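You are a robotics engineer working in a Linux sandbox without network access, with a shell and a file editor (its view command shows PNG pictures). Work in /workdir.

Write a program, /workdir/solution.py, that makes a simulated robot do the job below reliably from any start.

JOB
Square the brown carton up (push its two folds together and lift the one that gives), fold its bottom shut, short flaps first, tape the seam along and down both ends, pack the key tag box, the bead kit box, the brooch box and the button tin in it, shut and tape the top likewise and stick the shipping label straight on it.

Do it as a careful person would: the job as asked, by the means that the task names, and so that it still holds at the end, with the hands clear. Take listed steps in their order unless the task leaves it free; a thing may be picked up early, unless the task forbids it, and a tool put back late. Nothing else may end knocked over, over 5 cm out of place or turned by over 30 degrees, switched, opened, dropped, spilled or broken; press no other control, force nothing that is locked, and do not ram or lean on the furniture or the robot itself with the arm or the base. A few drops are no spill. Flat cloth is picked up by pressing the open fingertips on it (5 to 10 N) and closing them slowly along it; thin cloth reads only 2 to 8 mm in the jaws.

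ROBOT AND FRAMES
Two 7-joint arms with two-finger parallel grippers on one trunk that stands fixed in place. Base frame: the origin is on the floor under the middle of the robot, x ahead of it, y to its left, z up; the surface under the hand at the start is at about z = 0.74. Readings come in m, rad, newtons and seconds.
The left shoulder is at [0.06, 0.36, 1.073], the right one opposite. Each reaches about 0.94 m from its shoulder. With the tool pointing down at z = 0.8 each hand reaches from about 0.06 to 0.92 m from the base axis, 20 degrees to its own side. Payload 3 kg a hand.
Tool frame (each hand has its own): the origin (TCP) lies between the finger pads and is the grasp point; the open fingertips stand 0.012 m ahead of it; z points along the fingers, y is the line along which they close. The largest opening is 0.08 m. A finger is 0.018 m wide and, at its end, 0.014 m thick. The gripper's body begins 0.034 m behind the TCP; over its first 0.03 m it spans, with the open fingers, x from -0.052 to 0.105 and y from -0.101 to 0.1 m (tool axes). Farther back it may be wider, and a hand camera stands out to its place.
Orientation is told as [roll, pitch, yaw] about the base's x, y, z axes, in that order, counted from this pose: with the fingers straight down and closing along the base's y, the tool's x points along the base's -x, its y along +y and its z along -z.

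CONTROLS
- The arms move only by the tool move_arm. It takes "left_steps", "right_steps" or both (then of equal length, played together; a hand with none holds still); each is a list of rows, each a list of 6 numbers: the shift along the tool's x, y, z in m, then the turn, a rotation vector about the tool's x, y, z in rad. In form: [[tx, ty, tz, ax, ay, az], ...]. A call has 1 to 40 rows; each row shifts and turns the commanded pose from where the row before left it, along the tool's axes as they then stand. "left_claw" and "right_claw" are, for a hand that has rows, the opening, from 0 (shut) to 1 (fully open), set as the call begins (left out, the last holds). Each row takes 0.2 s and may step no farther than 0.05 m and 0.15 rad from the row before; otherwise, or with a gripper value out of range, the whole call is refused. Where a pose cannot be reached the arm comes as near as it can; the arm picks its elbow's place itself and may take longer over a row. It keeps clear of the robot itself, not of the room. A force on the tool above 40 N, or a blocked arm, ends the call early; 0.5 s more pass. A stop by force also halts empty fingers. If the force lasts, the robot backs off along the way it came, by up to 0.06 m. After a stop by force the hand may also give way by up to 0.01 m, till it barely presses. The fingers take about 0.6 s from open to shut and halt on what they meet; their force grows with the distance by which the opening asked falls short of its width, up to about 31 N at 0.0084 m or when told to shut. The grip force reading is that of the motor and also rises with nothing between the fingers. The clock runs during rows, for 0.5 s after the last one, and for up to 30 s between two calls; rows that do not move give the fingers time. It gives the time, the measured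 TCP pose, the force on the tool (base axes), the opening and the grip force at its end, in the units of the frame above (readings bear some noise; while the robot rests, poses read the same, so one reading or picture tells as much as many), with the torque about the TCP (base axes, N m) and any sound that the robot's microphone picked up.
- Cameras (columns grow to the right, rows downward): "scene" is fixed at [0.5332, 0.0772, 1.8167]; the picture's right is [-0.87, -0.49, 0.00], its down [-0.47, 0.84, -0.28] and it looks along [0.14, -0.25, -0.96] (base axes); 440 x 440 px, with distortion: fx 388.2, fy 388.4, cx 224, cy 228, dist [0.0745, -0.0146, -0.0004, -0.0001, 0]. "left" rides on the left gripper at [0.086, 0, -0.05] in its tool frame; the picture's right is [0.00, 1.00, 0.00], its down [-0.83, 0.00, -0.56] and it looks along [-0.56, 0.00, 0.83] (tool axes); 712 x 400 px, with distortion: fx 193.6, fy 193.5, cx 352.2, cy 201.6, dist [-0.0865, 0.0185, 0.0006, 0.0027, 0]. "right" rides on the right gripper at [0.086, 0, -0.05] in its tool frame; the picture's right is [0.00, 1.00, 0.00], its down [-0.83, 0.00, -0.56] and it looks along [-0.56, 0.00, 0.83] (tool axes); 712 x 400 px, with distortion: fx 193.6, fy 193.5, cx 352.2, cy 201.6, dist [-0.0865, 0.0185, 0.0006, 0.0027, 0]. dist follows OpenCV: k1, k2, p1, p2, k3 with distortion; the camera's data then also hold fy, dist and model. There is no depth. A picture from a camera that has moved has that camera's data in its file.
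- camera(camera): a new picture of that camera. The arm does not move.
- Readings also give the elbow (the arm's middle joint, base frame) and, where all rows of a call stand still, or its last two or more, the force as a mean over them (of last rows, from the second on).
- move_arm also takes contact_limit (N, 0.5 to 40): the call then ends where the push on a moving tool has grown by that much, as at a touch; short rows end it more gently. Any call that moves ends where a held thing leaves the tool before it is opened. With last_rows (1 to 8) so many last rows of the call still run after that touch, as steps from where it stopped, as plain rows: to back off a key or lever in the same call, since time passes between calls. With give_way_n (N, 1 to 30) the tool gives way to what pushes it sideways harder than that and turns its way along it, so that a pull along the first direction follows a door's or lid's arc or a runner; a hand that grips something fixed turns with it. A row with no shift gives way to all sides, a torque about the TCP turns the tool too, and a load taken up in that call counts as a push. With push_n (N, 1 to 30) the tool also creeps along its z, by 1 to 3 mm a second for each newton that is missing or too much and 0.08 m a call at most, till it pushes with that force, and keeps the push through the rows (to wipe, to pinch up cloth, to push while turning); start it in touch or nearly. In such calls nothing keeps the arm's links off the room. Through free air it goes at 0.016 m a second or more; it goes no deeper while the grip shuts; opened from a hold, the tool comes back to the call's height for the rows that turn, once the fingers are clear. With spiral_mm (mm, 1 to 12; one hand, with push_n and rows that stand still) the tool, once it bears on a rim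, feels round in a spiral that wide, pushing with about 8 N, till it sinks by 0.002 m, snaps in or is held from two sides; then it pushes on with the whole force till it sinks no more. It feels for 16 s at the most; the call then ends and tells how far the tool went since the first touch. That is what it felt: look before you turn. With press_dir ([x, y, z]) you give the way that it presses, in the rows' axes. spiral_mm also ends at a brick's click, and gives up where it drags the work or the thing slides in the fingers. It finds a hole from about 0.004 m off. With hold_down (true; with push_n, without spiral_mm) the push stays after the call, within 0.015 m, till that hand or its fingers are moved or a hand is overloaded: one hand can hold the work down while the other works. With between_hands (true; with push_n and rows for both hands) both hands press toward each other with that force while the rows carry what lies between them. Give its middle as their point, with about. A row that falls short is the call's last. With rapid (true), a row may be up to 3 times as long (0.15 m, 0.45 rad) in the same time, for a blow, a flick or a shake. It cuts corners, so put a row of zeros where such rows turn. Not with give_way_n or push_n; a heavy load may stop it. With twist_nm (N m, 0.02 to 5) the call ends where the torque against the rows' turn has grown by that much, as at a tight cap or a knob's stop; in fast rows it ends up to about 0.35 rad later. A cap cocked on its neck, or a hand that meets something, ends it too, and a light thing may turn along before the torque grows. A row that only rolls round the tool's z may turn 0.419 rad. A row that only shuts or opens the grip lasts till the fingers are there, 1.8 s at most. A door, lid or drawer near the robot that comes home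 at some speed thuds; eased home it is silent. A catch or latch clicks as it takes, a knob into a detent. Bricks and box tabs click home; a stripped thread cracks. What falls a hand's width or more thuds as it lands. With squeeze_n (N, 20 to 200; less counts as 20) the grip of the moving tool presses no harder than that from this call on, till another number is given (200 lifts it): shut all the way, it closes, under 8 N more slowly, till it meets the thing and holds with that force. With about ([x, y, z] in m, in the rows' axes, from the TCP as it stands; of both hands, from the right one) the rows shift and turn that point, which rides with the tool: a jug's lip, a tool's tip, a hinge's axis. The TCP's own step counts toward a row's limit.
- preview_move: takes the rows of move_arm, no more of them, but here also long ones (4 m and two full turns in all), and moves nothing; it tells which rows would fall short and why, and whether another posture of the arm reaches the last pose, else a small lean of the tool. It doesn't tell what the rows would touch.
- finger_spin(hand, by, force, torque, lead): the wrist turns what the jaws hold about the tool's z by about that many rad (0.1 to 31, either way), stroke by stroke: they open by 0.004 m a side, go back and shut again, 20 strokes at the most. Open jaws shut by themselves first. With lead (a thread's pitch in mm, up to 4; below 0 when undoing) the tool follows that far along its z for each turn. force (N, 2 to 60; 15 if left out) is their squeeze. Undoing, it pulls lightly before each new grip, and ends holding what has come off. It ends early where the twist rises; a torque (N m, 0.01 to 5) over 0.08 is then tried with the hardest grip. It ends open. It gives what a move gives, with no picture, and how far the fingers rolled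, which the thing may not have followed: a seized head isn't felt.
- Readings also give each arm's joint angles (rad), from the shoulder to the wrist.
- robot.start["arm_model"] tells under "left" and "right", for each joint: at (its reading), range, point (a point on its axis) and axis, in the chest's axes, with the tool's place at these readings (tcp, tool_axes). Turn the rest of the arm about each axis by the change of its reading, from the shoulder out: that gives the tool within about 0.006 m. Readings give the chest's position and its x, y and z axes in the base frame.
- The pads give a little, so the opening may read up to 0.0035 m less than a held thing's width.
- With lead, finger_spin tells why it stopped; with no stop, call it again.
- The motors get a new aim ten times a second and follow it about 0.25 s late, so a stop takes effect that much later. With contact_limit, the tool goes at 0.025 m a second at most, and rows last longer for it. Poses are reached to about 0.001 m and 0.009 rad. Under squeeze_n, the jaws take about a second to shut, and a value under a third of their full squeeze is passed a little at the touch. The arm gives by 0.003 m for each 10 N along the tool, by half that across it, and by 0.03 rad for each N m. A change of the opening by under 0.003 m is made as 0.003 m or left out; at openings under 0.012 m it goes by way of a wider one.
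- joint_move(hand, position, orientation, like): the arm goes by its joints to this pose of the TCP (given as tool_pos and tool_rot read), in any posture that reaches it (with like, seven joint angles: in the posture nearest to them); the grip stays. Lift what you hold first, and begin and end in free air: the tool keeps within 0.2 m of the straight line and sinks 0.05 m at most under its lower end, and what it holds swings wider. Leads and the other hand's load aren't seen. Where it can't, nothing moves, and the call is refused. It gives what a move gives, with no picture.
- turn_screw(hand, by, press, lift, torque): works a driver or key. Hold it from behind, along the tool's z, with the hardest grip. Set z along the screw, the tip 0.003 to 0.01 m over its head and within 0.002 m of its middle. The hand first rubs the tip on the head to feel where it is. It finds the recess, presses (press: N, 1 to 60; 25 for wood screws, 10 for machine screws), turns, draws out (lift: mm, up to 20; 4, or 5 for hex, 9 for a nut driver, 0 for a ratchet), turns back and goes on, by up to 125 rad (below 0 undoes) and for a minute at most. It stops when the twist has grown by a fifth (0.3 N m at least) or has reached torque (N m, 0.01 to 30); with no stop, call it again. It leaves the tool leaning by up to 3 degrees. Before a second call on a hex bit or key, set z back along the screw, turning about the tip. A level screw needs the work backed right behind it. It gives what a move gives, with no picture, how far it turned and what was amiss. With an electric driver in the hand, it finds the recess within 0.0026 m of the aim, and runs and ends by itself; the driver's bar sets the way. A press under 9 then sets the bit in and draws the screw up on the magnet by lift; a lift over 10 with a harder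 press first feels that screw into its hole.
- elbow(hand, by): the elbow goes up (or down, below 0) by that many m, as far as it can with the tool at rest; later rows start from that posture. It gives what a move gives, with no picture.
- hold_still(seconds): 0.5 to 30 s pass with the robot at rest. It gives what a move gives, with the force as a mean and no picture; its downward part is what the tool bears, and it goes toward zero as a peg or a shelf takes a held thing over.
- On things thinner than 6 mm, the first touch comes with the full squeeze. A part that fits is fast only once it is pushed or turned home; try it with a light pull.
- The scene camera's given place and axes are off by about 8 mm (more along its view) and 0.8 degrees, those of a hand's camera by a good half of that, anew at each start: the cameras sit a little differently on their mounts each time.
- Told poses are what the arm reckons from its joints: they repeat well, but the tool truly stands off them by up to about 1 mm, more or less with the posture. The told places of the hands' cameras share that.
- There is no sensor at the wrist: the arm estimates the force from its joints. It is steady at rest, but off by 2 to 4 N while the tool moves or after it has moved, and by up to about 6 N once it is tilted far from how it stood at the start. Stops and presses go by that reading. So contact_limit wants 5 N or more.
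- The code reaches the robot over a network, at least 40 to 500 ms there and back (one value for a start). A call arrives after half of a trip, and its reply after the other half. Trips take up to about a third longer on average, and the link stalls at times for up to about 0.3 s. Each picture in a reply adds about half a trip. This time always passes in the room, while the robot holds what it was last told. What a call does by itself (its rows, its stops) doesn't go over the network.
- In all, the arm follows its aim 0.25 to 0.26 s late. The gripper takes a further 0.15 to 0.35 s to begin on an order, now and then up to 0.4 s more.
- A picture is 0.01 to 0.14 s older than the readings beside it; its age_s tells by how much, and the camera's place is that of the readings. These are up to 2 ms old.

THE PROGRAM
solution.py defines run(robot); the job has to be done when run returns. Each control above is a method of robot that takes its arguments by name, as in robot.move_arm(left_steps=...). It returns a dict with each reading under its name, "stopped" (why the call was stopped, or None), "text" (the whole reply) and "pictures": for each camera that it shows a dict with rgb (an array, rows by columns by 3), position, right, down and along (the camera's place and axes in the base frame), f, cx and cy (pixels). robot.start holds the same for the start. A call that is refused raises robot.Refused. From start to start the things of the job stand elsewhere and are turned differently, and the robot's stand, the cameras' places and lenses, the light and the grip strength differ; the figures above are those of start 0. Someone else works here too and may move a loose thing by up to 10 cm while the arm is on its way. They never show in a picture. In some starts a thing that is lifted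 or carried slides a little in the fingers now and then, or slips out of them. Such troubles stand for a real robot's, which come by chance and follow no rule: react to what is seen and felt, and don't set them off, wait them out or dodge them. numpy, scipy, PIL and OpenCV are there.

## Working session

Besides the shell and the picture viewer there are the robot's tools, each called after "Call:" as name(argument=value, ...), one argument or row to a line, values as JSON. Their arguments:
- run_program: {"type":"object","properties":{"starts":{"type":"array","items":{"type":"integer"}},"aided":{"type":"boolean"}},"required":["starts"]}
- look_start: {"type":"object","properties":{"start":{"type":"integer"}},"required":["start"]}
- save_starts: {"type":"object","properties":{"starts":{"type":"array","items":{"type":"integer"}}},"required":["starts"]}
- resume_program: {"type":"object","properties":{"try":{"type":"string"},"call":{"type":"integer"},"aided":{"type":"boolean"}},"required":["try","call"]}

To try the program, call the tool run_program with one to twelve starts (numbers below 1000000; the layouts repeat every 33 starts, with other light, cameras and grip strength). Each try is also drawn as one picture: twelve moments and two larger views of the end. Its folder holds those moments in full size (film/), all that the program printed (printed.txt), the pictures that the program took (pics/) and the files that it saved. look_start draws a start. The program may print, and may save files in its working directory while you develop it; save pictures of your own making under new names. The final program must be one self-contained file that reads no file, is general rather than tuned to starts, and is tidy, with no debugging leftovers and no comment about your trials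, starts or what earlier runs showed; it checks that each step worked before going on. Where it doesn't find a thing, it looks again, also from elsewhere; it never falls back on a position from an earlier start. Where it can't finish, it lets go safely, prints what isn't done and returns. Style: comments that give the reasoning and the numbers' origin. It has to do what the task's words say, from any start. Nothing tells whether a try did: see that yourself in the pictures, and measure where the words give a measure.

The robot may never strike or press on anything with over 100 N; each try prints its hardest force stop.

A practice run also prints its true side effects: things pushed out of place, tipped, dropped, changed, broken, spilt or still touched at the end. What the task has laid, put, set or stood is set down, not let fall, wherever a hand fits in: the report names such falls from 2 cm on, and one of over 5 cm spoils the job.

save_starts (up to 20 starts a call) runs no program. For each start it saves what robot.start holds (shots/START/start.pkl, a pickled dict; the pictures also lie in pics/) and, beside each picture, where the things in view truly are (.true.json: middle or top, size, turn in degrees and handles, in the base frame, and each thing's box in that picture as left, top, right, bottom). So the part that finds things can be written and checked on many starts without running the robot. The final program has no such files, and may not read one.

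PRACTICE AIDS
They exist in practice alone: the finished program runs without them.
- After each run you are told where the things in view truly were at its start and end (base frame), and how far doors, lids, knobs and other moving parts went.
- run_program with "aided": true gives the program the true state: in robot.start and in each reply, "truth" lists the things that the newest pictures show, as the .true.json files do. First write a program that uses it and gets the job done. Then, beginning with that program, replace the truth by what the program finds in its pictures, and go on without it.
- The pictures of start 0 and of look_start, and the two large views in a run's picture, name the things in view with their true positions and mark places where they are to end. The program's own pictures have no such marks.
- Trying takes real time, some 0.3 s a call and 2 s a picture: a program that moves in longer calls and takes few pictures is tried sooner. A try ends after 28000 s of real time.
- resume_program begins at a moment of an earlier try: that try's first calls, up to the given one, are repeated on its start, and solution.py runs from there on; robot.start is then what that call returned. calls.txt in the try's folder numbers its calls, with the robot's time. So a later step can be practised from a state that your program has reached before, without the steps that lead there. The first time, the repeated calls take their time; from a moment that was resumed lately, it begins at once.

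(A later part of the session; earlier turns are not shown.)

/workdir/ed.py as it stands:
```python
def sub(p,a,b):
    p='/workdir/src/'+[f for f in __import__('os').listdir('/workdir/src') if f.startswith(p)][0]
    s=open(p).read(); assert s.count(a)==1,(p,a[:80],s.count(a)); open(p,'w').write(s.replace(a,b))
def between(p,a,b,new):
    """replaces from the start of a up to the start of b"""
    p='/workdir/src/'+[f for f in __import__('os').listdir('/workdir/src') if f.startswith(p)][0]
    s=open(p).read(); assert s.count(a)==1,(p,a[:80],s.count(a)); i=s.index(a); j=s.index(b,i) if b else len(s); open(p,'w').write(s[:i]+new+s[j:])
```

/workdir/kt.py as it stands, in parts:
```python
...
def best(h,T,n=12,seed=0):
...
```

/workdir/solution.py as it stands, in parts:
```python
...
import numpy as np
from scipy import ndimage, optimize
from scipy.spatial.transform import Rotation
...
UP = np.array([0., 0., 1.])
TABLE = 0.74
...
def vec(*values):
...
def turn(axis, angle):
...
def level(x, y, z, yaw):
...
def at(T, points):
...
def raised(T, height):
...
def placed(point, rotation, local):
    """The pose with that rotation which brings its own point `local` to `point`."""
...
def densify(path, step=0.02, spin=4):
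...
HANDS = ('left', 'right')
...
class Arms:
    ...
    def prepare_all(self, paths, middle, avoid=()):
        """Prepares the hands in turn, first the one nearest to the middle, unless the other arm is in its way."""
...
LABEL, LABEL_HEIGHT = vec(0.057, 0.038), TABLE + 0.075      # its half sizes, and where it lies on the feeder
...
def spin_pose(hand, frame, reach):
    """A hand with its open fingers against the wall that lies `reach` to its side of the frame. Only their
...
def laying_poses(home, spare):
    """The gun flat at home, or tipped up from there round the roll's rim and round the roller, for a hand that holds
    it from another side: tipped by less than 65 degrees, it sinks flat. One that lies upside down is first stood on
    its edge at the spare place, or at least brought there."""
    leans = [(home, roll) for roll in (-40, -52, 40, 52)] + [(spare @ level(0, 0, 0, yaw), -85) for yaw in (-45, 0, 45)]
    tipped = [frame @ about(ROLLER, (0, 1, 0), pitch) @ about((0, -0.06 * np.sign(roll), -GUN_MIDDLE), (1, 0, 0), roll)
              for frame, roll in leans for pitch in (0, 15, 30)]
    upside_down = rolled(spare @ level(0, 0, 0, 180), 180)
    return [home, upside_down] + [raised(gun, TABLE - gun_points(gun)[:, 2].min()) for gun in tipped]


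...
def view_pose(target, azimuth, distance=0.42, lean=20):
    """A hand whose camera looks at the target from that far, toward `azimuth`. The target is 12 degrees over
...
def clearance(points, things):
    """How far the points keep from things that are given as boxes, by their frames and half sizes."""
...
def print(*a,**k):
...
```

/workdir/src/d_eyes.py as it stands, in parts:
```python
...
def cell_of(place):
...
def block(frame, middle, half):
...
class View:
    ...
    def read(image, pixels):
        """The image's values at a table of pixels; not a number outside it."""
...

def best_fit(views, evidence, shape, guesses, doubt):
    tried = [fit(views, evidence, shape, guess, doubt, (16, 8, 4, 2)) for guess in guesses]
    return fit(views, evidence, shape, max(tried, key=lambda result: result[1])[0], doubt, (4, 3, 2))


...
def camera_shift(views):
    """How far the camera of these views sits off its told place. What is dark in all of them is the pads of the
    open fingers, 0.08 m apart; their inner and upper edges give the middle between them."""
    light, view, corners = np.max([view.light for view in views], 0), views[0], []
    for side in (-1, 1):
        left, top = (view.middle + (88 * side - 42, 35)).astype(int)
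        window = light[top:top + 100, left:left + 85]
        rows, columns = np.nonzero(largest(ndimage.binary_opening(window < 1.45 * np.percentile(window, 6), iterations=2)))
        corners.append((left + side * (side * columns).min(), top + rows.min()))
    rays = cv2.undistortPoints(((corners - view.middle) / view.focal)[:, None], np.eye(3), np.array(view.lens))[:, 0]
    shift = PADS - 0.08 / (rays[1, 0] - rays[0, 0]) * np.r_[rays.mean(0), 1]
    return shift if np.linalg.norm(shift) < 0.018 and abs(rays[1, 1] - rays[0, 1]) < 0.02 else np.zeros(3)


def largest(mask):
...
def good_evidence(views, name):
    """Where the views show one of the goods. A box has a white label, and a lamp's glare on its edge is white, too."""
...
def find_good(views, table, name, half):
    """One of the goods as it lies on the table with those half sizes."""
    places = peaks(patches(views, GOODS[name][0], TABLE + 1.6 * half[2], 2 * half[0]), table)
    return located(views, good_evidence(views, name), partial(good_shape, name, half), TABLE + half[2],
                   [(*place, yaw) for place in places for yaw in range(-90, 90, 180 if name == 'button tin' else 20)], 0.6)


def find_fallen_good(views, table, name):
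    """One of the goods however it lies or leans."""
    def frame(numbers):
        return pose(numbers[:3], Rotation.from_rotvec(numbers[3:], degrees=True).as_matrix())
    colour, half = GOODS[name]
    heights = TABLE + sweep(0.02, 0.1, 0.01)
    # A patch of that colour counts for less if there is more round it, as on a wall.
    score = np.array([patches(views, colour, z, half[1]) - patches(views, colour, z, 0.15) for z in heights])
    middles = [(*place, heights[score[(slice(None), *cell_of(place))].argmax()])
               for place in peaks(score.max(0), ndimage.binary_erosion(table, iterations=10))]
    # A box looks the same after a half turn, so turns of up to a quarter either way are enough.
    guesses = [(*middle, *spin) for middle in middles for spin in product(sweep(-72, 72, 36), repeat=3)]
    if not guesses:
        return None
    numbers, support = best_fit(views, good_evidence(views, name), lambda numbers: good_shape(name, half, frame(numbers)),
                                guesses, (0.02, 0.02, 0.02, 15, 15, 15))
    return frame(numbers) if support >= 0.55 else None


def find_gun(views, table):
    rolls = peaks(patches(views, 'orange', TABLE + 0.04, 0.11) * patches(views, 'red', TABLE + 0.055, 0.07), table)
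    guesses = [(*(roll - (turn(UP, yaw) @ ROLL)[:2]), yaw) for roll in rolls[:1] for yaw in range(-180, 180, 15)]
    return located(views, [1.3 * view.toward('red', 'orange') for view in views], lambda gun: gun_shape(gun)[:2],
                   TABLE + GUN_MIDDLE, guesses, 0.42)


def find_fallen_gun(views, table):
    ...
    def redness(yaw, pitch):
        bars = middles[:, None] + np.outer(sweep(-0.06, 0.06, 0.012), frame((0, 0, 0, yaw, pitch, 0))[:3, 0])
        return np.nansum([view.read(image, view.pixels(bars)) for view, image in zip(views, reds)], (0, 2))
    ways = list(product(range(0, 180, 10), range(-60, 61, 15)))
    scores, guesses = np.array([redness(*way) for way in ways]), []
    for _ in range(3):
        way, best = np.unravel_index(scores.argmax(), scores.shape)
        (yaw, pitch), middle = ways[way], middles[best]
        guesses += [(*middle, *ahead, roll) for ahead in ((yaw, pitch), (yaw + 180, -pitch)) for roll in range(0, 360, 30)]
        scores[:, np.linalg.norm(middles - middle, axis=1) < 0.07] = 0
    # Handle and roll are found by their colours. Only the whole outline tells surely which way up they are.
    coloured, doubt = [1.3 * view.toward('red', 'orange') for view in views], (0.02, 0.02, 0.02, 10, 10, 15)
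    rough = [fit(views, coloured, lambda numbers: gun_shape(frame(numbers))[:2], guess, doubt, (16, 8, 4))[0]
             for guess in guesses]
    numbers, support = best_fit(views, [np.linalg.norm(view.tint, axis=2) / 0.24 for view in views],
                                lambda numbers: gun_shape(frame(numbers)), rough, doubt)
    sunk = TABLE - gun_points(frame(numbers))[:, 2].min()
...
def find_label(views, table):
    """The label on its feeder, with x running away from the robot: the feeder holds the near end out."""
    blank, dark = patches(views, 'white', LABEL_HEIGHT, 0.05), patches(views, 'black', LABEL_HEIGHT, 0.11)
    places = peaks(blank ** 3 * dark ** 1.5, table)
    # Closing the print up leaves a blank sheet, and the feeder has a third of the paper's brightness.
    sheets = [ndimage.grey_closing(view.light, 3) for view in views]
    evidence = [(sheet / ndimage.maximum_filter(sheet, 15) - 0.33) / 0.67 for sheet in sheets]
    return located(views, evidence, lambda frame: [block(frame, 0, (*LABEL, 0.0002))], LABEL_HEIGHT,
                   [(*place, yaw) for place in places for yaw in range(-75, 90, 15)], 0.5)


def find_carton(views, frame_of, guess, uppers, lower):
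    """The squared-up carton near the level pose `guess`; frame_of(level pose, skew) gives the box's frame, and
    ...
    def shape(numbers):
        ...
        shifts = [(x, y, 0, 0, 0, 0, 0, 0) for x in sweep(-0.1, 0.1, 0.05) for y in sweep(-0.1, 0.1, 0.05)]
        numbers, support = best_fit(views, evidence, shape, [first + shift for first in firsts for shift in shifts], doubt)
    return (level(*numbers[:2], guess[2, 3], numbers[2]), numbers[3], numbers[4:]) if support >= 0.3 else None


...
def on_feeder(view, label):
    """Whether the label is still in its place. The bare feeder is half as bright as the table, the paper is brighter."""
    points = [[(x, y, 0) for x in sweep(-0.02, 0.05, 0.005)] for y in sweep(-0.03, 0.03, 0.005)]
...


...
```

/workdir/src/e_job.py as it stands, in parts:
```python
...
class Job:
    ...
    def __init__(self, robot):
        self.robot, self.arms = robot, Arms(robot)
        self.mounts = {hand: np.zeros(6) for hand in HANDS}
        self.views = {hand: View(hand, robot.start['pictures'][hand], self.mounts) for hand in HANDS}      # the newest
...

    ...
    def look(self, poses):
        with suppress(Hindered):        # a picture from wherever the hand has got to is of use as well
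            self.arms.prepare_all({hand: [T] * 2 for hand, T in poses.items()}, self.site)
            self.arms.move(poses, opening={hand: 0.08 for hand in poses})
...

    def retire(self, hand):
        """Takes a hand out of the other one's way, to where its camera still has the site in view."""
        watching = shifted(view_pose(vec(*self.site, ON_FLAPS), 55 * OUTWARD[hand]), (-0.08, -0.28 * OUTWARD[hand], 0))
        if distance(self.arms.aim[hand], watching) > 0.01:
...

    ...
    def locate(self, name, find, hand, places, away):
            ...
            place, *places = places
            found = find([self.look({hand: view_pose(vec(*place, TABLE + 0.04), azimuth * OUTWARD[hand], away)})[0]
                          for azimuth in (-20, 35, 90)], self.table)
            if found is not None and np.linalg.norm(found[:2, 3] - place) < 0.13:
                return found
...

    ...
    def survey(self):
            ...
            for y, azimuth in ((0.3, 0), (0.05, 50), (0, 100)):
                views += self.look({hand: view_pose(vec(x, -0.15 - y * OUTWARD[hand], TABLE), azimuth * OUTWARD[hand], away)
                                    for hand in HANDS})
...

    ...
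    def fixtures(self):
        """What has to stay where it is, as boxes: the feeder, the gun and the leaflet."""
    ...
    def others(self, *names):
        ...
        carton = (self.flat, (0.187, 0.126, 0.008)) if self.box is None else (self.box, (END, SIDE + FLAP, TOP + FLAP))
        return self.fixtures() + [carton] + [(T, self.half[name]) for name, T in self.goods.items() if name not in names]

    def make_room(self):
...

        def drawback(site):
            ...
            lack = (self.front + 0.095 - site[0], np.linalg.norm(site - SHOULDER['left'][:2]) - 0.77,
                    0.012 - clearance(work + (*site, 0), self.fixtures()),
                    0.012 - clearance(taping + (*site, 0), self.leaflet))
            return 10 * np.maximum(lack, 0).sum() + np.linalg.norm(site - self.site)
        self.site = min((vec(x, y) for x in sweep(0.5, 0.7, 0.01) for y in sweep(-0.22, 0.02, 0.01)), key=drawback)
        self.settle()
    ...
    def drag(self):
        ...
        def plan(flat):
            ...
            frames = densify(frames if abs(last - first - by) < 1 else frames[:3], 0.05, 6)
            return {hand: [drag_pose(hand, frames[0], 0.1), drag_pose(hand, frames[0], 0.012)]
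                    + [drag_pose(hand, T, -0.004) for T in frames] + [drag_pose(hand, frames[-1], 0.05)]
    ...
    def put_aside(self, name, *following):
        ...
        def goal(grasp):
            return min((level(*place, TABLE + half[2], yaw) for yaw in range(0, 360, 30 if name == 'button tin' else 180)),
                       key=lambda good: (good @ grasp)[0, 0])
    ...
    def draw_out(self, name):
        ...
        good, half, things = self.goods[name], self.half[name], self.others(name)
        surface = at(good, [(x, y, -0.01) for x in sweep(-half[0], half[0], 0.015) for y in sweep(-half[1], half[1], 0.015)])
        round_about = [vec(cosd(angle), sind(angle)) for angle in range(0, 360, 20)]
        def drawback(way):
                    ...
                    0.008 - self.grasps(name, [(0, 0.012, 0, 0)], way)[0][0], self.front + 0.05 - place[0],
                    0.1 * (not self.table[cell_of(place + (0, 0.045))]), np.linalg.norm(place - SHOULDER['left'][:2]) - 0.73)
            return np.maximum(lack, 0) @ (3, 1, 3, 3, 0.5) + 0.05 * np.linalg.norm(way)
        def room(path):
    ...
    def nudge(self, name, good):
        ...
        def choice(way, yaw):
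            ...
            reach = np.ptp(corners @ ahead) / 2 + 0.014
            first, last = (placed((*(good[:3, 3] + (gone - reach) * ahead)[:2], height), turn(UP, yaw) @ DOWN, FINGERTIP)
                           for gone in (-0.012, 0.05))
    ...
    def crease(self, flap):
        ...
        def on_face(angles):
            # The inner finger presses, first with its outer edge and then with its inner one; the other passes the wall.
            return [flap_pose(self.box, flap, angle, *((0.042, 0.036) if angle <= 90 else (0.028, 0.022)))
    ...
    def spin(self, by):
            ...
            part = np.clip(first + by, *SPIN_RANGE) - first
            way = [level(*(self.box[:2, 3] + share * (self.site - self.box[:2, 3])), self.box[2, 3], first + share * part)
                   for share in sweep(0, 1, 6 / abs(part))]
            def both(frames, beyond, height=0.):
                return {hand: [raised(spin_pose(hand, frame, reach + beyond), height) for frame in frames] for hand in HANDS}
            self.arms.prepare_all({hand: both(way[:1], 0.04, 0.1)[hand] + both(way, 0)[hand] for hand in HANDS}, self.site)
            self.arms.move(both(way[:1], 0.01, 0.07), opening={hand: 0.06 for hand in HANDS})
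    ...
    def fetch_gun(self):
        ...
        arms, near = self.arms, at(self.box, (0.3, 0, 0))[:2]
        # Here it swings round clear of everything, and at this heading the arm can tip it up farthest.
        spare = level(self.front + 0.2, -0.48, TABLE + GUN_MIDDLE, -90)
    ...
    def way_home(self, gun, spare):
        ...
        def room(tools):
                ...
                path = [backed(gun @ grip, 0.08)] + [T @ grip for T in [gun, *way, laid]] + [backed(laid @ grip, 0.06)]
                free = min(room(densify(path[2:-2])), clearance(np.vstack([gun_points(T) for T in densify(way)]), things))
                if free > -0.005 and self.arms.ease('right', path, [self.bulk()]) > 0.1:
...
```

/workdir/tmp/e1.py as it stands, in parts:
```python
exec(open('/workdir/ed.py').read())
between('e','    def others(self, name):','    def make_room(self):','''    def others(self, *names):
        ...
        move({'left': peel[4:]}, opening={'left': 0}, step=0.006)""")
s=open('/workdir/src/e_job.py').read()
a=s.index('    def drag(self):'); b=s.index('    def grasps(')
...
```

```bash
cd /workdir; cp -r src old/src_136; python3 - <<'EOF'
import ast
exec(open('/workdir/ed.py').read())
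def whole(): 
    import glob; return ''.join(open(f).read() for f in sorted(glob.glob('/workdir/src/*.py')))
before=ast.dump(ast.parse(whole()))
def brk(f,line_has,at,indent):
    p={'d':'src/d_eyes.py','e':'src/e_job.py'}[f]; L=open(p).read().split('\n')
    k=[i for i,l in enumerate(L) if line_has in l]; assert len(k)==1,(line_has,k)
    l=L[k[0]]; j=l.index(at); n=l.index(indent)+len(indent) if isinstance(indent,str) else indent
    L[k[0]]=l[:j].rstrip()+'\n'+' '*n+l[j:]; open(p,'w').write('\n'.join(L))
brk('d','np.nonzero(largest(ndimage.binary_opening(window','largest(',12)
brk('d',"[(*place, yaw) for place in places for yaw in range(-90, 90","for yaw",' [')
brk('d','numbers, support = best_fit(views, good_evidence(views, name), lambda','lambda','best_fit(')
brk('d','guesses += [(*middle, *ahead, roll)','for roll','+= [')
brk('d','[first + shift for first in firsts for shift in shifts], doubt)','[first +','best_fit(')
brk('d','lambda frame: [block(frame, 0, (*LABEL, 0.0002))]','[(*goal',19)
brk('e','views += self.look({hand: view_pose(vec(x, -0.15','azimuth *','view_pose(')
brk('e','return self.fixtures() + [carton] + [(T','if name not','[carton] + [')
brk('e','return min((level(*place, TABLE + half[2], yaw)','for yaw','min((')
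brk('e','surface = at(good, [(x, y, -0.01)','for y in','good, [')
brk('e','0.1 * (not self.table[cell_of(place + (0, 0.045))])','np.linalg',20)
brk('e','first, last = (placed((*(good[:3, 3]','turn(UP','placed(')
brk('e','way = [level(*(self.box[:2, 3] + share','first + share','level(')
brk('e','return {hand: [raised(spin_pose(hand, frame, reach + beyond)','for hand in HANDS','return {')
brk('e','self.arms.prepare_all({hand: both(way[:1]','self.site)','prepare_all(')
brk('e','free = min(room(densify(path[2:-2]))','clearance(','min(')
sub('e','# The inner finger presses, first with its outer edge and then with its inner one; the other passes the wall.','# The inner finger presses, with its outer edge and then with its inner one; the other passes the wall.')
assert before==ast.dump(ast.parse(whole()))
sub('d','The bare feeder is half as bright as the table, the paper is brighter.','The bare feeder is half as bright as the table, paper is brighter.')
sub('a','from scipy import ndimage, optimize','from scipy import ndimage')
sub('e','# Here it swings round clear of everything, and at this heading the arm can tip it up farthest.','# Here it swings round clear of everything, and about this heading the arm can tip it up on its edge.')
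sub('c','''its edge at the spare place, or at least brought there."""''','''its edge at the spare place, or at least laid there with its handle where the arm gets at it best."""''')
EOF
cat src/*.py > solution.py; awk 'length>120{print FILENAME":"FNR": "length}' solution.py; python3 -c "import solution; print('ok')"; cd tmp; timeout 80 python3 world.py 1 10 1 9 21 2>&1 | tail -12 | cut -c1-170
```

```text
solution.py:1100: 121
solution.py:1109: 126
solution.py:1293: 124
solution.py:1327: 121
solution.py:1485: 123
solution.py:1502: 125
solution.py:1509: 125
solution.py:1553: 121
solution.py:1701: 121
solution.py:1725: 122
solution.py:1729: 125
solution.py:1730: 123
solution.py:1889: 122
ok
== 9/1 site [ 0.58 -0.1 ] but(0.49,0.28) bea(0.68,0.28) bro(0.79,0.32)  (45s)
     run_tape<tape r free(5) 0.054
     pick<put_aside l/feeder -0.002
     take_hold<pick l/feeder -0.002
== 21/1 site [ 0.62 -0.11] but(0.67,0.32) bea(0.60,0.24) key(0.57,0.34)  (42s)
Traceback (most recent call last):
  File "<stdin>", line 16, in <module>
  File "<stdin>", line 8, in brk
AssertionError: ('lambda frame: [block(frame, 0, (*LABEL, 0.0002))]', [373, 421])
```

```bash
cd /workdir; python3 - <<'EOF'
import ast,glob
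exec(open('/workdir/ed.py').read())
def whole(d): return ''.join(open(f).read() for f in sorted(glob.glob('/workdir/%s/*.py'%d)))
def brk(f,line_has,at,indent):
    p={'d':'src/d_eyes.py','e':'src/e_job.py'}[f]; L=open(p).read().split('\n')
    k=[i for i,l in enumerate(L) if line_has in l and len(l)>120]; assert len(k)==1,(line_has,k)
    l=L[k[0]]; j=l.index(at); n=l.index(indent)+len(indent) if isinstance(indent,str) else indent
    L[k[0]]=l[:j].rstrip()+'\n'+' '*n+l[j:]; open(p,'w').write('\n'.join(L))
brk('d','lambda frame: [block(frame, 0, (*LABEL, 0.0002))]','[(*goal',19)
brk('e','views += self.look({hand: view_pose(vec(x, -0.15','azimuth *','view_pose(')
brk('e','return self.fixtures() + [carton] + [(T','if name not','[carton] + [')
brk('e','return min((level(*place, TABLE + half[2], yaw)','for yaw','min((')
brk('e','surface = at(good, [(x, y, -0.01)','for y in','good, [')
brk('e','0.1 * (not self.table[cell_of(place + (0, 0.045))])','np.linalg',20)
brk('e','first, last = (placed((*(good[:3, 3]','turn(UP','placed(')
brk('e','way = [level(*(self.box[:2, 3] + share','first + share','level(')
brk('e','return {hand: [raised(spin_pose(hand, frame, reach + beyond)','for hand in HANDS','return {')
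brk('e','self.arms.prepare_all({hand: both(way[:1]','self.site)','prepare_all(')
brk('e','free = min(room(densify(path[2:-2]))','clearance(','min(')
sub('e','# The inner finger presses, first with its outer edge and then with its inner one; the other passes the wall.','# The inner finger presses, with its outer edge and then with its inner one; the other passes the wall.')
assert ast.dump(ast.parse(whole('old/src_136')))==ast.dump(ast.parse(whole('src')))
sub('d','The bare feeder is half as bright as the table, the paper is brighter.','The bare feeder is half as bright as the table, paper is brighter.')
sub('a','from scipy import ndimage, optimize','from scipy import ndimage')
sub('e','# Here it swings round clear of everything, and at this heading the arm can tip it up farthest.','# Here it swings round clear of everything, and about this heading the arm can tip it up on its edge.')
sub('c','''its edge at the spare place, or at least brought there."""''','''its edge at the spare place, or at least laid there with its handle where the arm gets at it best."""''')
EOF
python3 - <<'EOF'
import glob
head='''"""Squares up a flat carton, folds and tapes its bottom, packs the four goods, folds and tapes its top and labels it.

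The things are found by fitting their shapes to the pictures of the hands' cameras. Every path is rehearsed on a
model of the arm, and every step is checked by sight or feel; one that has failed is tried again from what is seen.
"""
'''
p='/workdir/src/a_geom.py'; s=open(p).read()
if not s.startswith('"""'): open(p,'w').write(head+s)
EOF
cat src/*.py > solution.py; awk 'length>120{print FILENAME":"FNR": "length}' solution.py; python3 -c "import solution; print('ok')"; grep -c optimize solution.py; cp -r src old/src_137
```

```text
ok
0
```

Call:
run_program(
  starts=[100,101,102,103],
)

```text
start 100: the program ran to its end; ended at 441 s after 208 calls; force stops 0; side effects: none; picture: runs/137_start100/film.png
truly, at the start (base frame, m): brown carton middle [0.634, -0.112, 0.742], turned -68.0 degrees; key tag box middle [0.692, 0.117, 0.754], turned 17.0 degrees; brown carton inside top [0.592, -0.129, 0.818], turned -68.0 degrees; bead kit box middle [0.558, 0.233, 0.757], turned 63.0 degrees; brooch box middle [0.58, 0.118, 0.756], turned -141.0 degrees; button tin middle [0.818, 0.276, 0.754], turned -49.0 degrees; shipping label middle [0.86, 0.084, 0.815], turned -86.0 degrees; brown carton back bottom flap middle [0.606, -0.284, 0.751], turned to 0.0 degrees (shut 90.0, open 0.0); brown carton back wall middle [0.689, -0.252, 0.751], turned to 178.0 degrees (shut 90.0, open 0.0); brown carton front bottom flap middle [0.551, -0.145, 0.742], turned to 0.0 degrees (shut 90.0, open 0.0); red tape gun middle [0.682, -0.465, 0.769], turned 4.0 degrees; brown carton back top flap middle [0.772, -0.219, 0.751], turned to 0.0 degrees (shut 90.0, open 0.0); brown carton left bottom flap middle [0.542, -0.111, 0.748], turned to 0.0 degrees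 (shut 90.0, open 0.0); brown carton left wall middle [0.621, -0.08, 0.748], turned to 2.0 degrees (shut 90.0, open 0.0); brown carton front top flap middle [0.717, -0.08, 0.742], turned to 0.0 degrees (shut 90.0, open 0.0); brown carton left top flap middle [0.7, -0.048, 0.748], turned to 0.0 degrees (shut 90.0, open 0.0)
truly, at the end (base frame, m): brown carton middle [0.511, -0.114, 0.866], turned -80.0 degrees; key tag box middle [0.711, 0.22, 0.754], turned 0.0 degrees; brown carton inside top [0.586, -0.1, 0.911], turned -80.0 degrees; bead kit box middle [0.547, 0.26, 0.757], turned 0.0 degrees; brooch box middle [0.637, 0.321, 0.756], turned -90.0 degrees; button tin middle [0.818, 0.276, 0.754], turned -49.0 degrees; shipping label middle [0.86, 0.084, 0.815], turned -86.0 degrees; brown carton left bottom flap middle [0.571, -0.021, 0.94], turned to 46.4 degrees (shut 90.0, open 0.0); brown carton back bottom flap middle [0.664, -0.093, 0.955], turned to -1.4 degrees (shut 90.0, open 0.0); brown carton front bottom flap middle [0.511, -0.114, 0.955], turned to 0.1 degrees (shut 90.0, open 0.0); brown carton left wall middle [0.567, 0.007, 0.866], turned to 87.4 degrees (shut 90.0, open 0.0); brown carton right bottom flap middle [0.601, -0.176, 0.914], turned to 88.5 degrees (shut 90.0, open 0.0); brown carton back wall middle [0.663, -0.093, 0.866], turned to 92.6 degrees (shut 90.0, open 0.0); brown carton right wall middle [0.606, -0.214, 0.866], turned to 87.4 degrees (shut 90.0, open 0.0); brown carton left top flap middle [0.567, 0.007, 0.782], turned to -0.0 degrees (shut 90.0, open 0.0); brown carton back top flap middle [0.662, -0.093, 0.778], turned to 1.4 degrees (shut 90.0, open 0.0)
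truly, parts that move: brown carton back bottom flap turns from 90 (shut) to 0 (open) degrees: 0 at the start, -1.5 to 0 on the way, -1.4 at the end; brown carton back wall turns from 90 (shut) to 0 (open) degrees: 178 at the start, 45 to 178 on the way, 92.6 at the end; brown carton front bottom flap turns from 90 (shut) to 0 (open) degrees: 0 at the start, 0 to 0.1 on the way, 0.1 at the end; brown carton back top flap turns from 90 (shut) to 0 (open) degrees: 0 at the start, -0.1 to 2 on the way, 1.4 at the end; brown carton left bottom flap turns from 90 (shut) to 0 (open) degrees: 0 at the start, 0 to 93.8 on the way, 46.4 at the end; brown carton left wall turns from 90 (shut) to 0 (open) degrees: 2 at the start, 2 to 135 on the way, 87.4 at the end; brown carton front top flap turns from 90 (shut) to 0 (open) degrees: 0 at the start, 0 to 0.9 on the way, 0.2 at the end; brown carton left top flap turns from 90 (shut) to 0 (open) degrees: 0 at the start, 0 to 0 on the way, -0 at the end
Trouble in folding the bottom: the edge of the left flap is not felt
Trouble in folding the bottom: the edge of the left flap is not felt
Trouble in folding the bottom: the edge of the left flap is not felt
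Trouble in folding the bottom: the edge of the left flap is not felt
Not done: folding the bottom, taping the bottom, turning it over, packing, folding the top, taping the top, labelling.

start 101: the program ran to its end; ended at 2184 s after 958 calls; force stops 0; side effects: none; picture: runs/137_start101/film.png
truly, at the start (base frame, m): brown carton middle [0.661, -0.155, 0.742], turned -60.0 degrees; key tag box middle [0.599, 0.08, 0.754], turned -76.0 degrees; brown carton inside top [0.622, -0.177, 0.818], turned -60.0 degrees; bead kit box middle [0.647, 0.27, 0.757], turned 99.0 degrees; brooch box middle [0.834, 0.202, 0.756], turned 87.0 degrees; button tin middle [0.717, 0.073, 0.754], turned -156.0 degrees; shipping label middle [0.852, 0.069, 0.815], turned -110.0 degrees; brown carton left bottom flap middle [0.57, -0.167, 0.748], turned to 0.0 degrees (shut 90.0, open 0.0); brown carton front bottom flap middle [0.584, -0.2, 0.742], turned to 0.0 degrees (shut 90.0, open 0.0); brown carton left wall middle [0.643, -0.124, 0.748], turned to 2.0 degrees (shut 90.0, open 0.0); brown carton back bottom flap middle [0.66, -0.329, 0.751], turned to 0.0 degrees (shut 90.0, open 0.0); brown carton back wall middle [0.736, -0.284, 0.751], turned to 178.0 degrees (shut 90.0, open 0.0); brown carton left top flap middle [0.717, -0.082, 0.748], turned to 0.0 degrees (shut 90.0, open 0.0); brown carton front top flap middle [0.738, -0.11, 0.742], turned to 0.0 degrees (shut 90.0, open 0.0); brown carton back top flap middle [0.813, -0.24, 0.751], turned to 0.0 degrees (shut 90.0, open 0.0); label feeder middle [0.877, 0.06, 0.777], turned -110.0 degrees
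truly, at the end (base frame, m): brown carton middle [0.668, -0.077, 0.793], turned -39.0 degrees; shipping label middle [0.597, -0.161, 0.845], turned -129.0 degrees
truly, parts that move: brown carton left bottom flap turns from 90 (shut) to 0 (open) degrees: 0 at the start, 0 to 150 on the way, 89.7 at the end; brown carton front bottom flap turns from 90 (shut) to 0 (open) degrees: 0 at the start, 0 to 90.3 on the way, 90 at the end; brown carton left wall turns from 90 (shut) to 0 (open) degrees: 2 at the start, 2 to 135 on the way, 88.8 at the end; brown carton back bottom flap turns from 90 (shut) to 0 (open) degrees: 0 at the start, -1.3 to 90.3 on the way, 90 at the end; brown carton back wall turns from 90 (shut) to 0 (open) degrees: 178 at the start, 45 to 178 on the way, 91.2 at the end; brown carton left top flap turns from 90 (shut) to 0 (open) degrees: 0 at the start, -0.5 to 143.3 on the way, 89.9 at the end; brown carton front top flap turns from 90 (shut) to 0 (open) degrees: 0 at the start, -125.5 to 90.3 on the way, 90.2 at the end; brown carton back top flap turns from 90 (shut) to 0 (open) degrees: 0 at the start, -0.7 to 90.3 on the way, 90.2 at the end
Trouble in taping the bottom: what was held has left the hand
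Trouble in packing: the bead kit box is not in the hand
Trouble in packing: what was held has left the hand
Trouble in taping the top: what was held has left the hand
The carton is packed, taped and labelled.

start 102: the program ran to its end; ended at 1957 s after 896 calls; force stops 0; side effects: none; picture: runs/137_start102/film.png
truly, at the start (base frame, m): brown carton middle [0.631, -0.115, 0.742], turned -113.0 degrees; key tag box middle [0.579, 0.136, 0.754], turned -80.0 degrees; brown carton inside top [0.589, -0.098, 0.818], turned -113.0 degrees; bead kit box middle [0.465, 0.003, 0.757], turned -80.0 degrees; brooch box middle [0.55, 0.26, 0.756], turned -169.0 degrees; button tin middle [0.681, 0.151, 0.754], turned 155.0 degrees; shipping label middle [0.782, 0.137, 0.815], turned -100.0 degrees; brown carton back wall middle [0.573, -0.253, 0.751], turned to 178.0 degrees (shut 90.0, open 0.0); brown carton back top flap middle [0.655, -0.287, 0.751], turned to 0.0 degrees (shut 90.0, open 0.0); brown carton back bottom flap middle [0.491, -0.219, 0.751], turned to 0.0 degrees (shut 90.0, open 0.0); brown carton right bottom flap middle [0.481, -0.253, 0.744], turned to -0.0 degrees (shut 90.0, open 0.0); red tape gun middle [0.67, -0.445, 0.769], turned 17.0 degrees; brown carton front top flap middle [0.713, -0.149, 0.742], turned to 0.0 degrees (shut 90.0, open 0.0); brown carton left wall middle [0.644, -0.083, 0.748], turned to 2.0 degrees (shut 90.0, open 0.0); brown carton left top flap middle [0.722, -0.115, 0.748], turned to 0.0 degrees (shut 90.0, open 0.0); brown carton front bottom flap middle [0.549, -0.081, 0.742], turned to 0.0 degrees (shut 90.0, open 0.0)
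truly, at the end (base frame, m): brown carton middle [0.622, -0.078, 0.792], turned -39.0 degrees; shipping label middle [0.559, -0.164, 0.845], turned -128.0 degrees
truly, parts that move: brown carton back wall turns from 90 (shut) to 0 (open) degrees: 178 at the start, 45 to 178 on the way, 90.2 at the end; brown carton back top flap turns from 90 (shut) to 0 (open) degrees: 0 at the start, -0.9 to 90.3 on the way, 90.2 at the end; brown carton back bottom flap turns from 90 (shut) to 0 (open) degrees: 0 at the start, -1.4 to 90.3 on the way, 90 at the end; brown carton right bottom flap turns from 90 (shut) to 0 (open) degrees: -0 at the start, -0 to 149.9 on the way, 89.7 at the end; brown carton front top flap turns from 90 (shut) to 0 (open) degrees: 0 at the start, -127.4 to 90.3 on the way, 90.2 at the end; brown carton left wall turns from 90 (shut) to 0 (open) degrees: 2 at the start, 2 to 135 on the way, 89.8 at the end; brown carton left top flap turns from 90 (shut) to 0 (open) degrees: 0 at the start, 0 to 150.4 on the way, 89.9 at the end; brown carton front bottom flap turns from 90 (shut) to 0 (open) degrees: 0 at the start, 0 to 90.3 on the way, 90 at the end
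Trouble in packing: the bead kit box is not in the hand
Trouble in taping the top: what was held has left the hand
Trouble in taping the top: what was held has left the hand
The carton is packed, taped and labelled.

start 103: the program ran to its end; ended at 1760 s after 792 calls; force stops 2, the hardest at 40 N; side effects: none; picture: runs/137_start103/film.png
truly, at the start (base frame, m): brown carton middle [0.578, -0.154, 0.742], turned -99.0 degrees; key tag box middle [0.502, 0.026, 0.754], turned -16.0 degrees; brown carton inside top [0.533, -0.147, 0.818], turned -99.0 degrees; bead kit box middle [0.46, 0.125, 0.757], turned -90.0 degrees; brooch box middle [0.652, 0.025, 0.756], turned 80.0 degrees; button tin middle [0.568, 0.123, 0.754], turned 123.0 degrees; shipping label middle [0.746, 0.017, 0.815], turned -105.0 degrees; brown carton back wall middle [0.554, -0.302, 0.751], turned to 178.0 degrees (shut 90.0, open 0.0); brown carton back top flap middle [0.642, -0.316, 0.751], turned to 0.0 degrees (shut 90.0, open 0.0); brown carton back bottom flap middle [0.467, -0.288, 0.751], turned to 0.0 degrees (shut 90.0, open 0.0); brown carton front top flap middle [0.665, -0.168, 0.742], turned to 0.0 degrees (shut 90.0, open 0.0); brown carton left wall middle [0.583, -0.119, 0.748], turned to 2.0 degrees (shut 90.0, open 0.0); brown carton left top flap middle [0.667, -0.132, 0.748], turned to 0.0 degrees (shut 90.0, open 0.0); brown carton front bottom flap middle [0.49, -0.14, 0.742], turned to 0.0 degrees (shut 90.0, open 0.0); red tape gun middle [0.596, -0.574, 0.769], turned 10.0 degrees; brown carton left bottom flap middle [0.499, -0.106, 0.748], turned to 0.0 degrees (shut 90.0, open 0.0)
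truly, at the end (base frame, m): brown carton middle [0.625, -0.08, 0.792], turned -38.0 degrees; shipping label middle [0.554, -0.16, 0.845], turned -129.0 degrees
truly, parts that move: brown carton back wall turns from 90 (shut) to 0 (open) degrees: 178 at the start, 45 to 178 on the way, 89.8 at the end; brown carton back top flap turns from 90 (shut) to 0 (open) degrees: 0 at the start, -0.6 to 90.3 on the way, 90.2 at the end; brown carton back bottom flap turns from 90 (shut) to 0 (open) degrees: 0 at the start, 0 to 90.3 on the way, 90 at the end; brown carton front top flap turns from 90 (shut) to 0 (open) degrees: 0 at the start, -127.5 to 90.3 on the way, 90.2 at the end; brown carton left wall turns from 90 (shut) to 0 (open) degrees: 2 at the start, 2 to 135 on the way, 90.2 at the end; brown carton left top flap turns from 90 (shut) to 0 (open) degrees: 0 at the start, -0.3 to 146.7 on the way, 89.9 at the end; brown carton front bottom flap turns from 90 (shut) to 0 (open) degrees: 0 at the start, 0 to 90.3 on the way, 90 at the end; brown carton left bottom flap turns from 90 (shut) to 0 (open) degrees: 0 at the start, 0 to 148.7 on the way, 89.7 at the end
Trouble in making room: stopped in row 4 (left hand): the force on the tool passed its limit at 40 N (the readings are from after the stop); the commanded pose is now the measured one
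Trouble in squaring the carton up: stopped in row 7 (right hand): the force on the tool passed its limit at 40 N (the readings are from after the stop); the commanded pose is now the measured one
The carton is packed, taped and labelled.
```

```bash
cd /workdir; for r in runs/137_*; do echo "== $r"; cat $r/printed.txt | cut -c1-200; done
```

```text
== runs/137_start100
Trouble in folding the bottom: the edge of the left flap is not felt
Trouble in folding the bottom: the edge of the left flap is not felt
Trouble in folding the bottom: the edge of the left flap is not felt
Trouble in folding the bottom: the edge of the left flap is not felt
Not done: folding the bottom, taping the bottom, turning it over, packing, folding the top, taping the top, labelling.
== runs/137_start101
Trouble in taping the bottom: what was held has left the hand
Trouble in packing: the bead kit box is not in the hand
Trouble in packing: what was held has left the hand
Trouble in taping the top: what was held has left the hand
The carton is packed, taped and labelled.
== runs/137_start102
Trouble in packing: the bead kit box is not in the hand
Trouble in taping the top: what was held has left the hand
Trouble in taping the top: what was held has left the hand
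The carton is packed, taped and labelled.
== runs/137_start103
Trouble in making room: stopped in row 4 (left hand): the force on the tool passed its limit at 40 N (the readings are from after the stop); the commanded pose is now the measured one
Trouble in squaring the carton up: stopped in row 7 (right hand): the force on the tool passed its limit at 40 N (the readings are from after the stop); the commanded pose is now the measured one
The carton is packed, taped and labelled.
```

```bash
cd /workdir; ls runs/137_start100 runs/137_start100/film; ls runs/137_start100/pics | grep png | tail -14; tail -75 runs/137_start100/calls.txt | awk '{printf "%s:%s:%s ",$1,$2,$4}'; echo; sed -n '/    def fold(self)/,/    def spin(self/p' src/e_job.py; sed -n '/    def see_box(self/,/    def see_flat(self/p' src/e_job.py
```

```text
runs/137_start100:
calls.txt
film
film.png
pics
printed.txt
solution.py

runs/137_start100/film:
00_0s.png
01_30s.png
02_57s.png
03_80s.png
04_101s.png
05_134s.png
06_162s.png
07_204s.png
08_243s.png
09_304s.png
10_360s.png
11_441s.png
135_left.png
136_right.png
148_right.png
149_left.png
160_right.png
161_left.png
171_right.png
172_left.png
189_left.png
190_right.png
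210_left.png
211_right.png
230_left.png
231_right.png
134:312.6:move_arm 135:314.7:move_arm 136:320.6:move_arm 137:322.0:move_arm 138:322.2:camera 139:322.4:camera 140:327.4:move_arm 141:329.2:move_arm 142:330.8:move_arm 143:331.7:move_arm 144:332.6:move_arm 145:334.0:move_arm 146:334.9:move_arm 147:335.9:move_arm 148:337.4:move_arm 149:338.2:move_arm 150:339.5:move_arm 151:341.9:move_arm 152:346.8:move_arm 153:349.3:move_arm 154:351.2:move_arm 155:351.3:camera 156:351.6:camera 157:354.3:move_arm 158:355.1:move_arm 159:359.8:move_arm 160:361.1:move_arm 161:362.6:move_arm 162:363.4:move_arm 163:364.3:move_arm 164:365.8:move_arm 165:366.6:move_arm 166:367.6:move_arm 167:369.1:move_arm 168:370.1:move_arm 169:371.4:move_arm 170:373.8:move_arm 171:378.6:move_arm 172:381.9:move_arm 173:384.1:move_arm 174:384.2:camera 175:384.5:camera 176:387.2:move_arm 177:388.0:move_arm 178:392.9:move_arm 179:394.7:move_arm 180:396.1:move_arm 181:397.0:move_arm 182:397.9:move_arm 183:399.3:move_arm 184:400.2:move_arm 185:401.0:move_arm 186:402.5:move_arm 187:403.4:move_arm 188:404.6:move_arm 189:407.1:move_arm 190:411.8:move_arm 191:415.0:move_arm 192:417.4:move_arm 193:417.6:camera 194:417.8:camera 195:420.5:move_arm 196:421.4:move_arm 197:426.8:move_arm 198:428.1:move_arm 199:429.5:move_arm 200:430.6:move_arm 201:431.6:move_arm 202:433.0:move_arm 203:434.0:move_arm 204:434.9:move_arm 205:436.4:move_arm 206:437.2:move_arm 207:438.5:move_arm 208:441.0:move_arm 
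    def fold(self):
        self.retire('left')
        for number, flap in enumerate(FLAPS):
            # The short flaps must lie under the long ones, and those must be alike, or pressing them shifts the box.
            short = FLAPS[flap][0]
            for tries in count():
                if self.flaps[number] >= (72 if short else 36):
                    break
                if tries == 4:
                    raise Trouble('the %s flap does not stay down' % flap)
                self.arms.prepare('right', [flap_pose(self.box, flap, angle) for angle in (0, 45, 90, 0)])
                if short and self.flaps[number] > 30:
                    self.crease(flap)
                else:
                    self.stroke(flap, self.flaps[number])
                self.measure_box(['right'])

    def stroke(self, flap, seen):
        """Presses on a flap's edge and takes it round till it lies level. It springs half of the way back."""
        arms = self.arms
        for first in (seen, seen - 14, seen + 14):      # the fingertips are as wide as 14 degrees of the edge's way
            path = [flap_pose(self.box, flap, angle) for angle in sweep(first, 90, 6)]
            arms.move({'right': raised(path[0], 0.02)}, opening={'right': 0 if FLAPS[flap][0] else 0.05})
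            free = arms.force('right')[2]
            arms.move({'right': path[0]}, step=0.005)
            # An upright flap answers with 5 N or more; one that leans in gives way, but can't be missed.
            if seen > 25 or arms.force('right')[2] > free + 3:
                break
            arms.move({'right': raised(path[0], 0.02)})
        else:
            raise Trouble('the edge of the %s flap is not felt' % flap)
        self.expect([flap], 45)
        # A flap that has been bent the other way needs time to take the new bend.
        if arms.move({'right': path[1:]}, step=0.012, dwell=20 * bool(first), contact_limit=25):
            if flap == 'far':       # a short flap is in its way; inside the box's outline that doesn't show
                self.expect(['right', 'left'], 45)
            raise Trouble('the %s flap is blocked' % flap)
        back = [flap_pose(self.box, flap, angle) for angle in (78, 66, 54, 42, 30)]
        arms.move({'right': back + [raised(back[-1], 0.025)]}, step=0.02)

    def crease(self, flap):
        """Bends a short flap far into the box and pinches its crease, so that it stays down under the long ones."""
        def on_face(angles):
            # The inner finger presses, with its outer edge and then with its inner one; the other passes the wall.
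            return [flap_pose(self.box, flap, angle, *((0.042, 0.036) if angle <= 90 else (0.028, 0.022)))
                    for angle in angles]
        move, first = self.arms.move, on_face([30])[0]
        move({'right': [raised(first, 0.05), first]}, opening={'right': 0.044}, step=0.02)
        move({'right': on_face([*sweep(36, 90, 9), 100, 110, 120])}, step=0.012)
        if self.arms.force('right')[2] > 20:
            raise Trouble('a finger has come down on the rim')
        self.flaps[list(FLAPS).index(flap)] = 88
        with suppress(Slipped):     # the flap passes between the fingers, which feels like a thing that is lost
            move({'right': raised(flap_pose(self.box, flap, 90, 0.0033), -0.0165)}, opening={'right': 0.012})
        self.robot.hold_still(seconds=5)
        move({'right': on_face([120])}, opening={'right': 0.044}, dwell=1)
        move({'right': on_face([100, 80, 60])}, step=0.02)

    def spin(self, by):
    def see_box(self, views):
        def on_its_side(floor, skew):
            return rolled(raised(floor, CARD / 2 + (SIDE - CARD / 2) * cosd(skew)), 90)
        if self.box[2, 2] < 0.5:
            found = find_carton(views, on_its_side, level(*self.box[:2, 3], TABLE, heading(self.box[:3, 0])),
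                                [np.zeros(4)], [self.bottom] * 4)
            if found is None:
                return None
            if abs(found[1]) > 20:
                raise Trouble('the carton does not stay square')
            self.box = on_its_side(found[0], 0)
        else:
            found = find_carton(views, lambda box, skew: box, self.box, [self.flaps] + self.former, [self.bottom] * 4)
            if found is None:
                return None
            # A flap that hasn't been bent yet stands more truly upright than it can be measured, a short one above all.
            self.box, self.flaps, self.former = found[0], found[2] * (np.abs(found[2]) > (25, 25, 9, 9)), []
        return self.box

    def measure_box(self, hands=HANDS):
        """The box is light and yields a little to every touch. A hand that is not named looks on from where it is.
        The right hand goes round with the box, to keep its end in view."""
        def find(views):
            return self.see_box(views + [self.picture(hand) for hand in HANDS if hand not in hands])
        round_by = np.clip(heading(self.box[:3, 0]) - WORK_YAW, 0, 35)
        return self.seek('carton', find, hands, raised(self.box, 0.02), round_by)

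    def see_flat(self, views):
```

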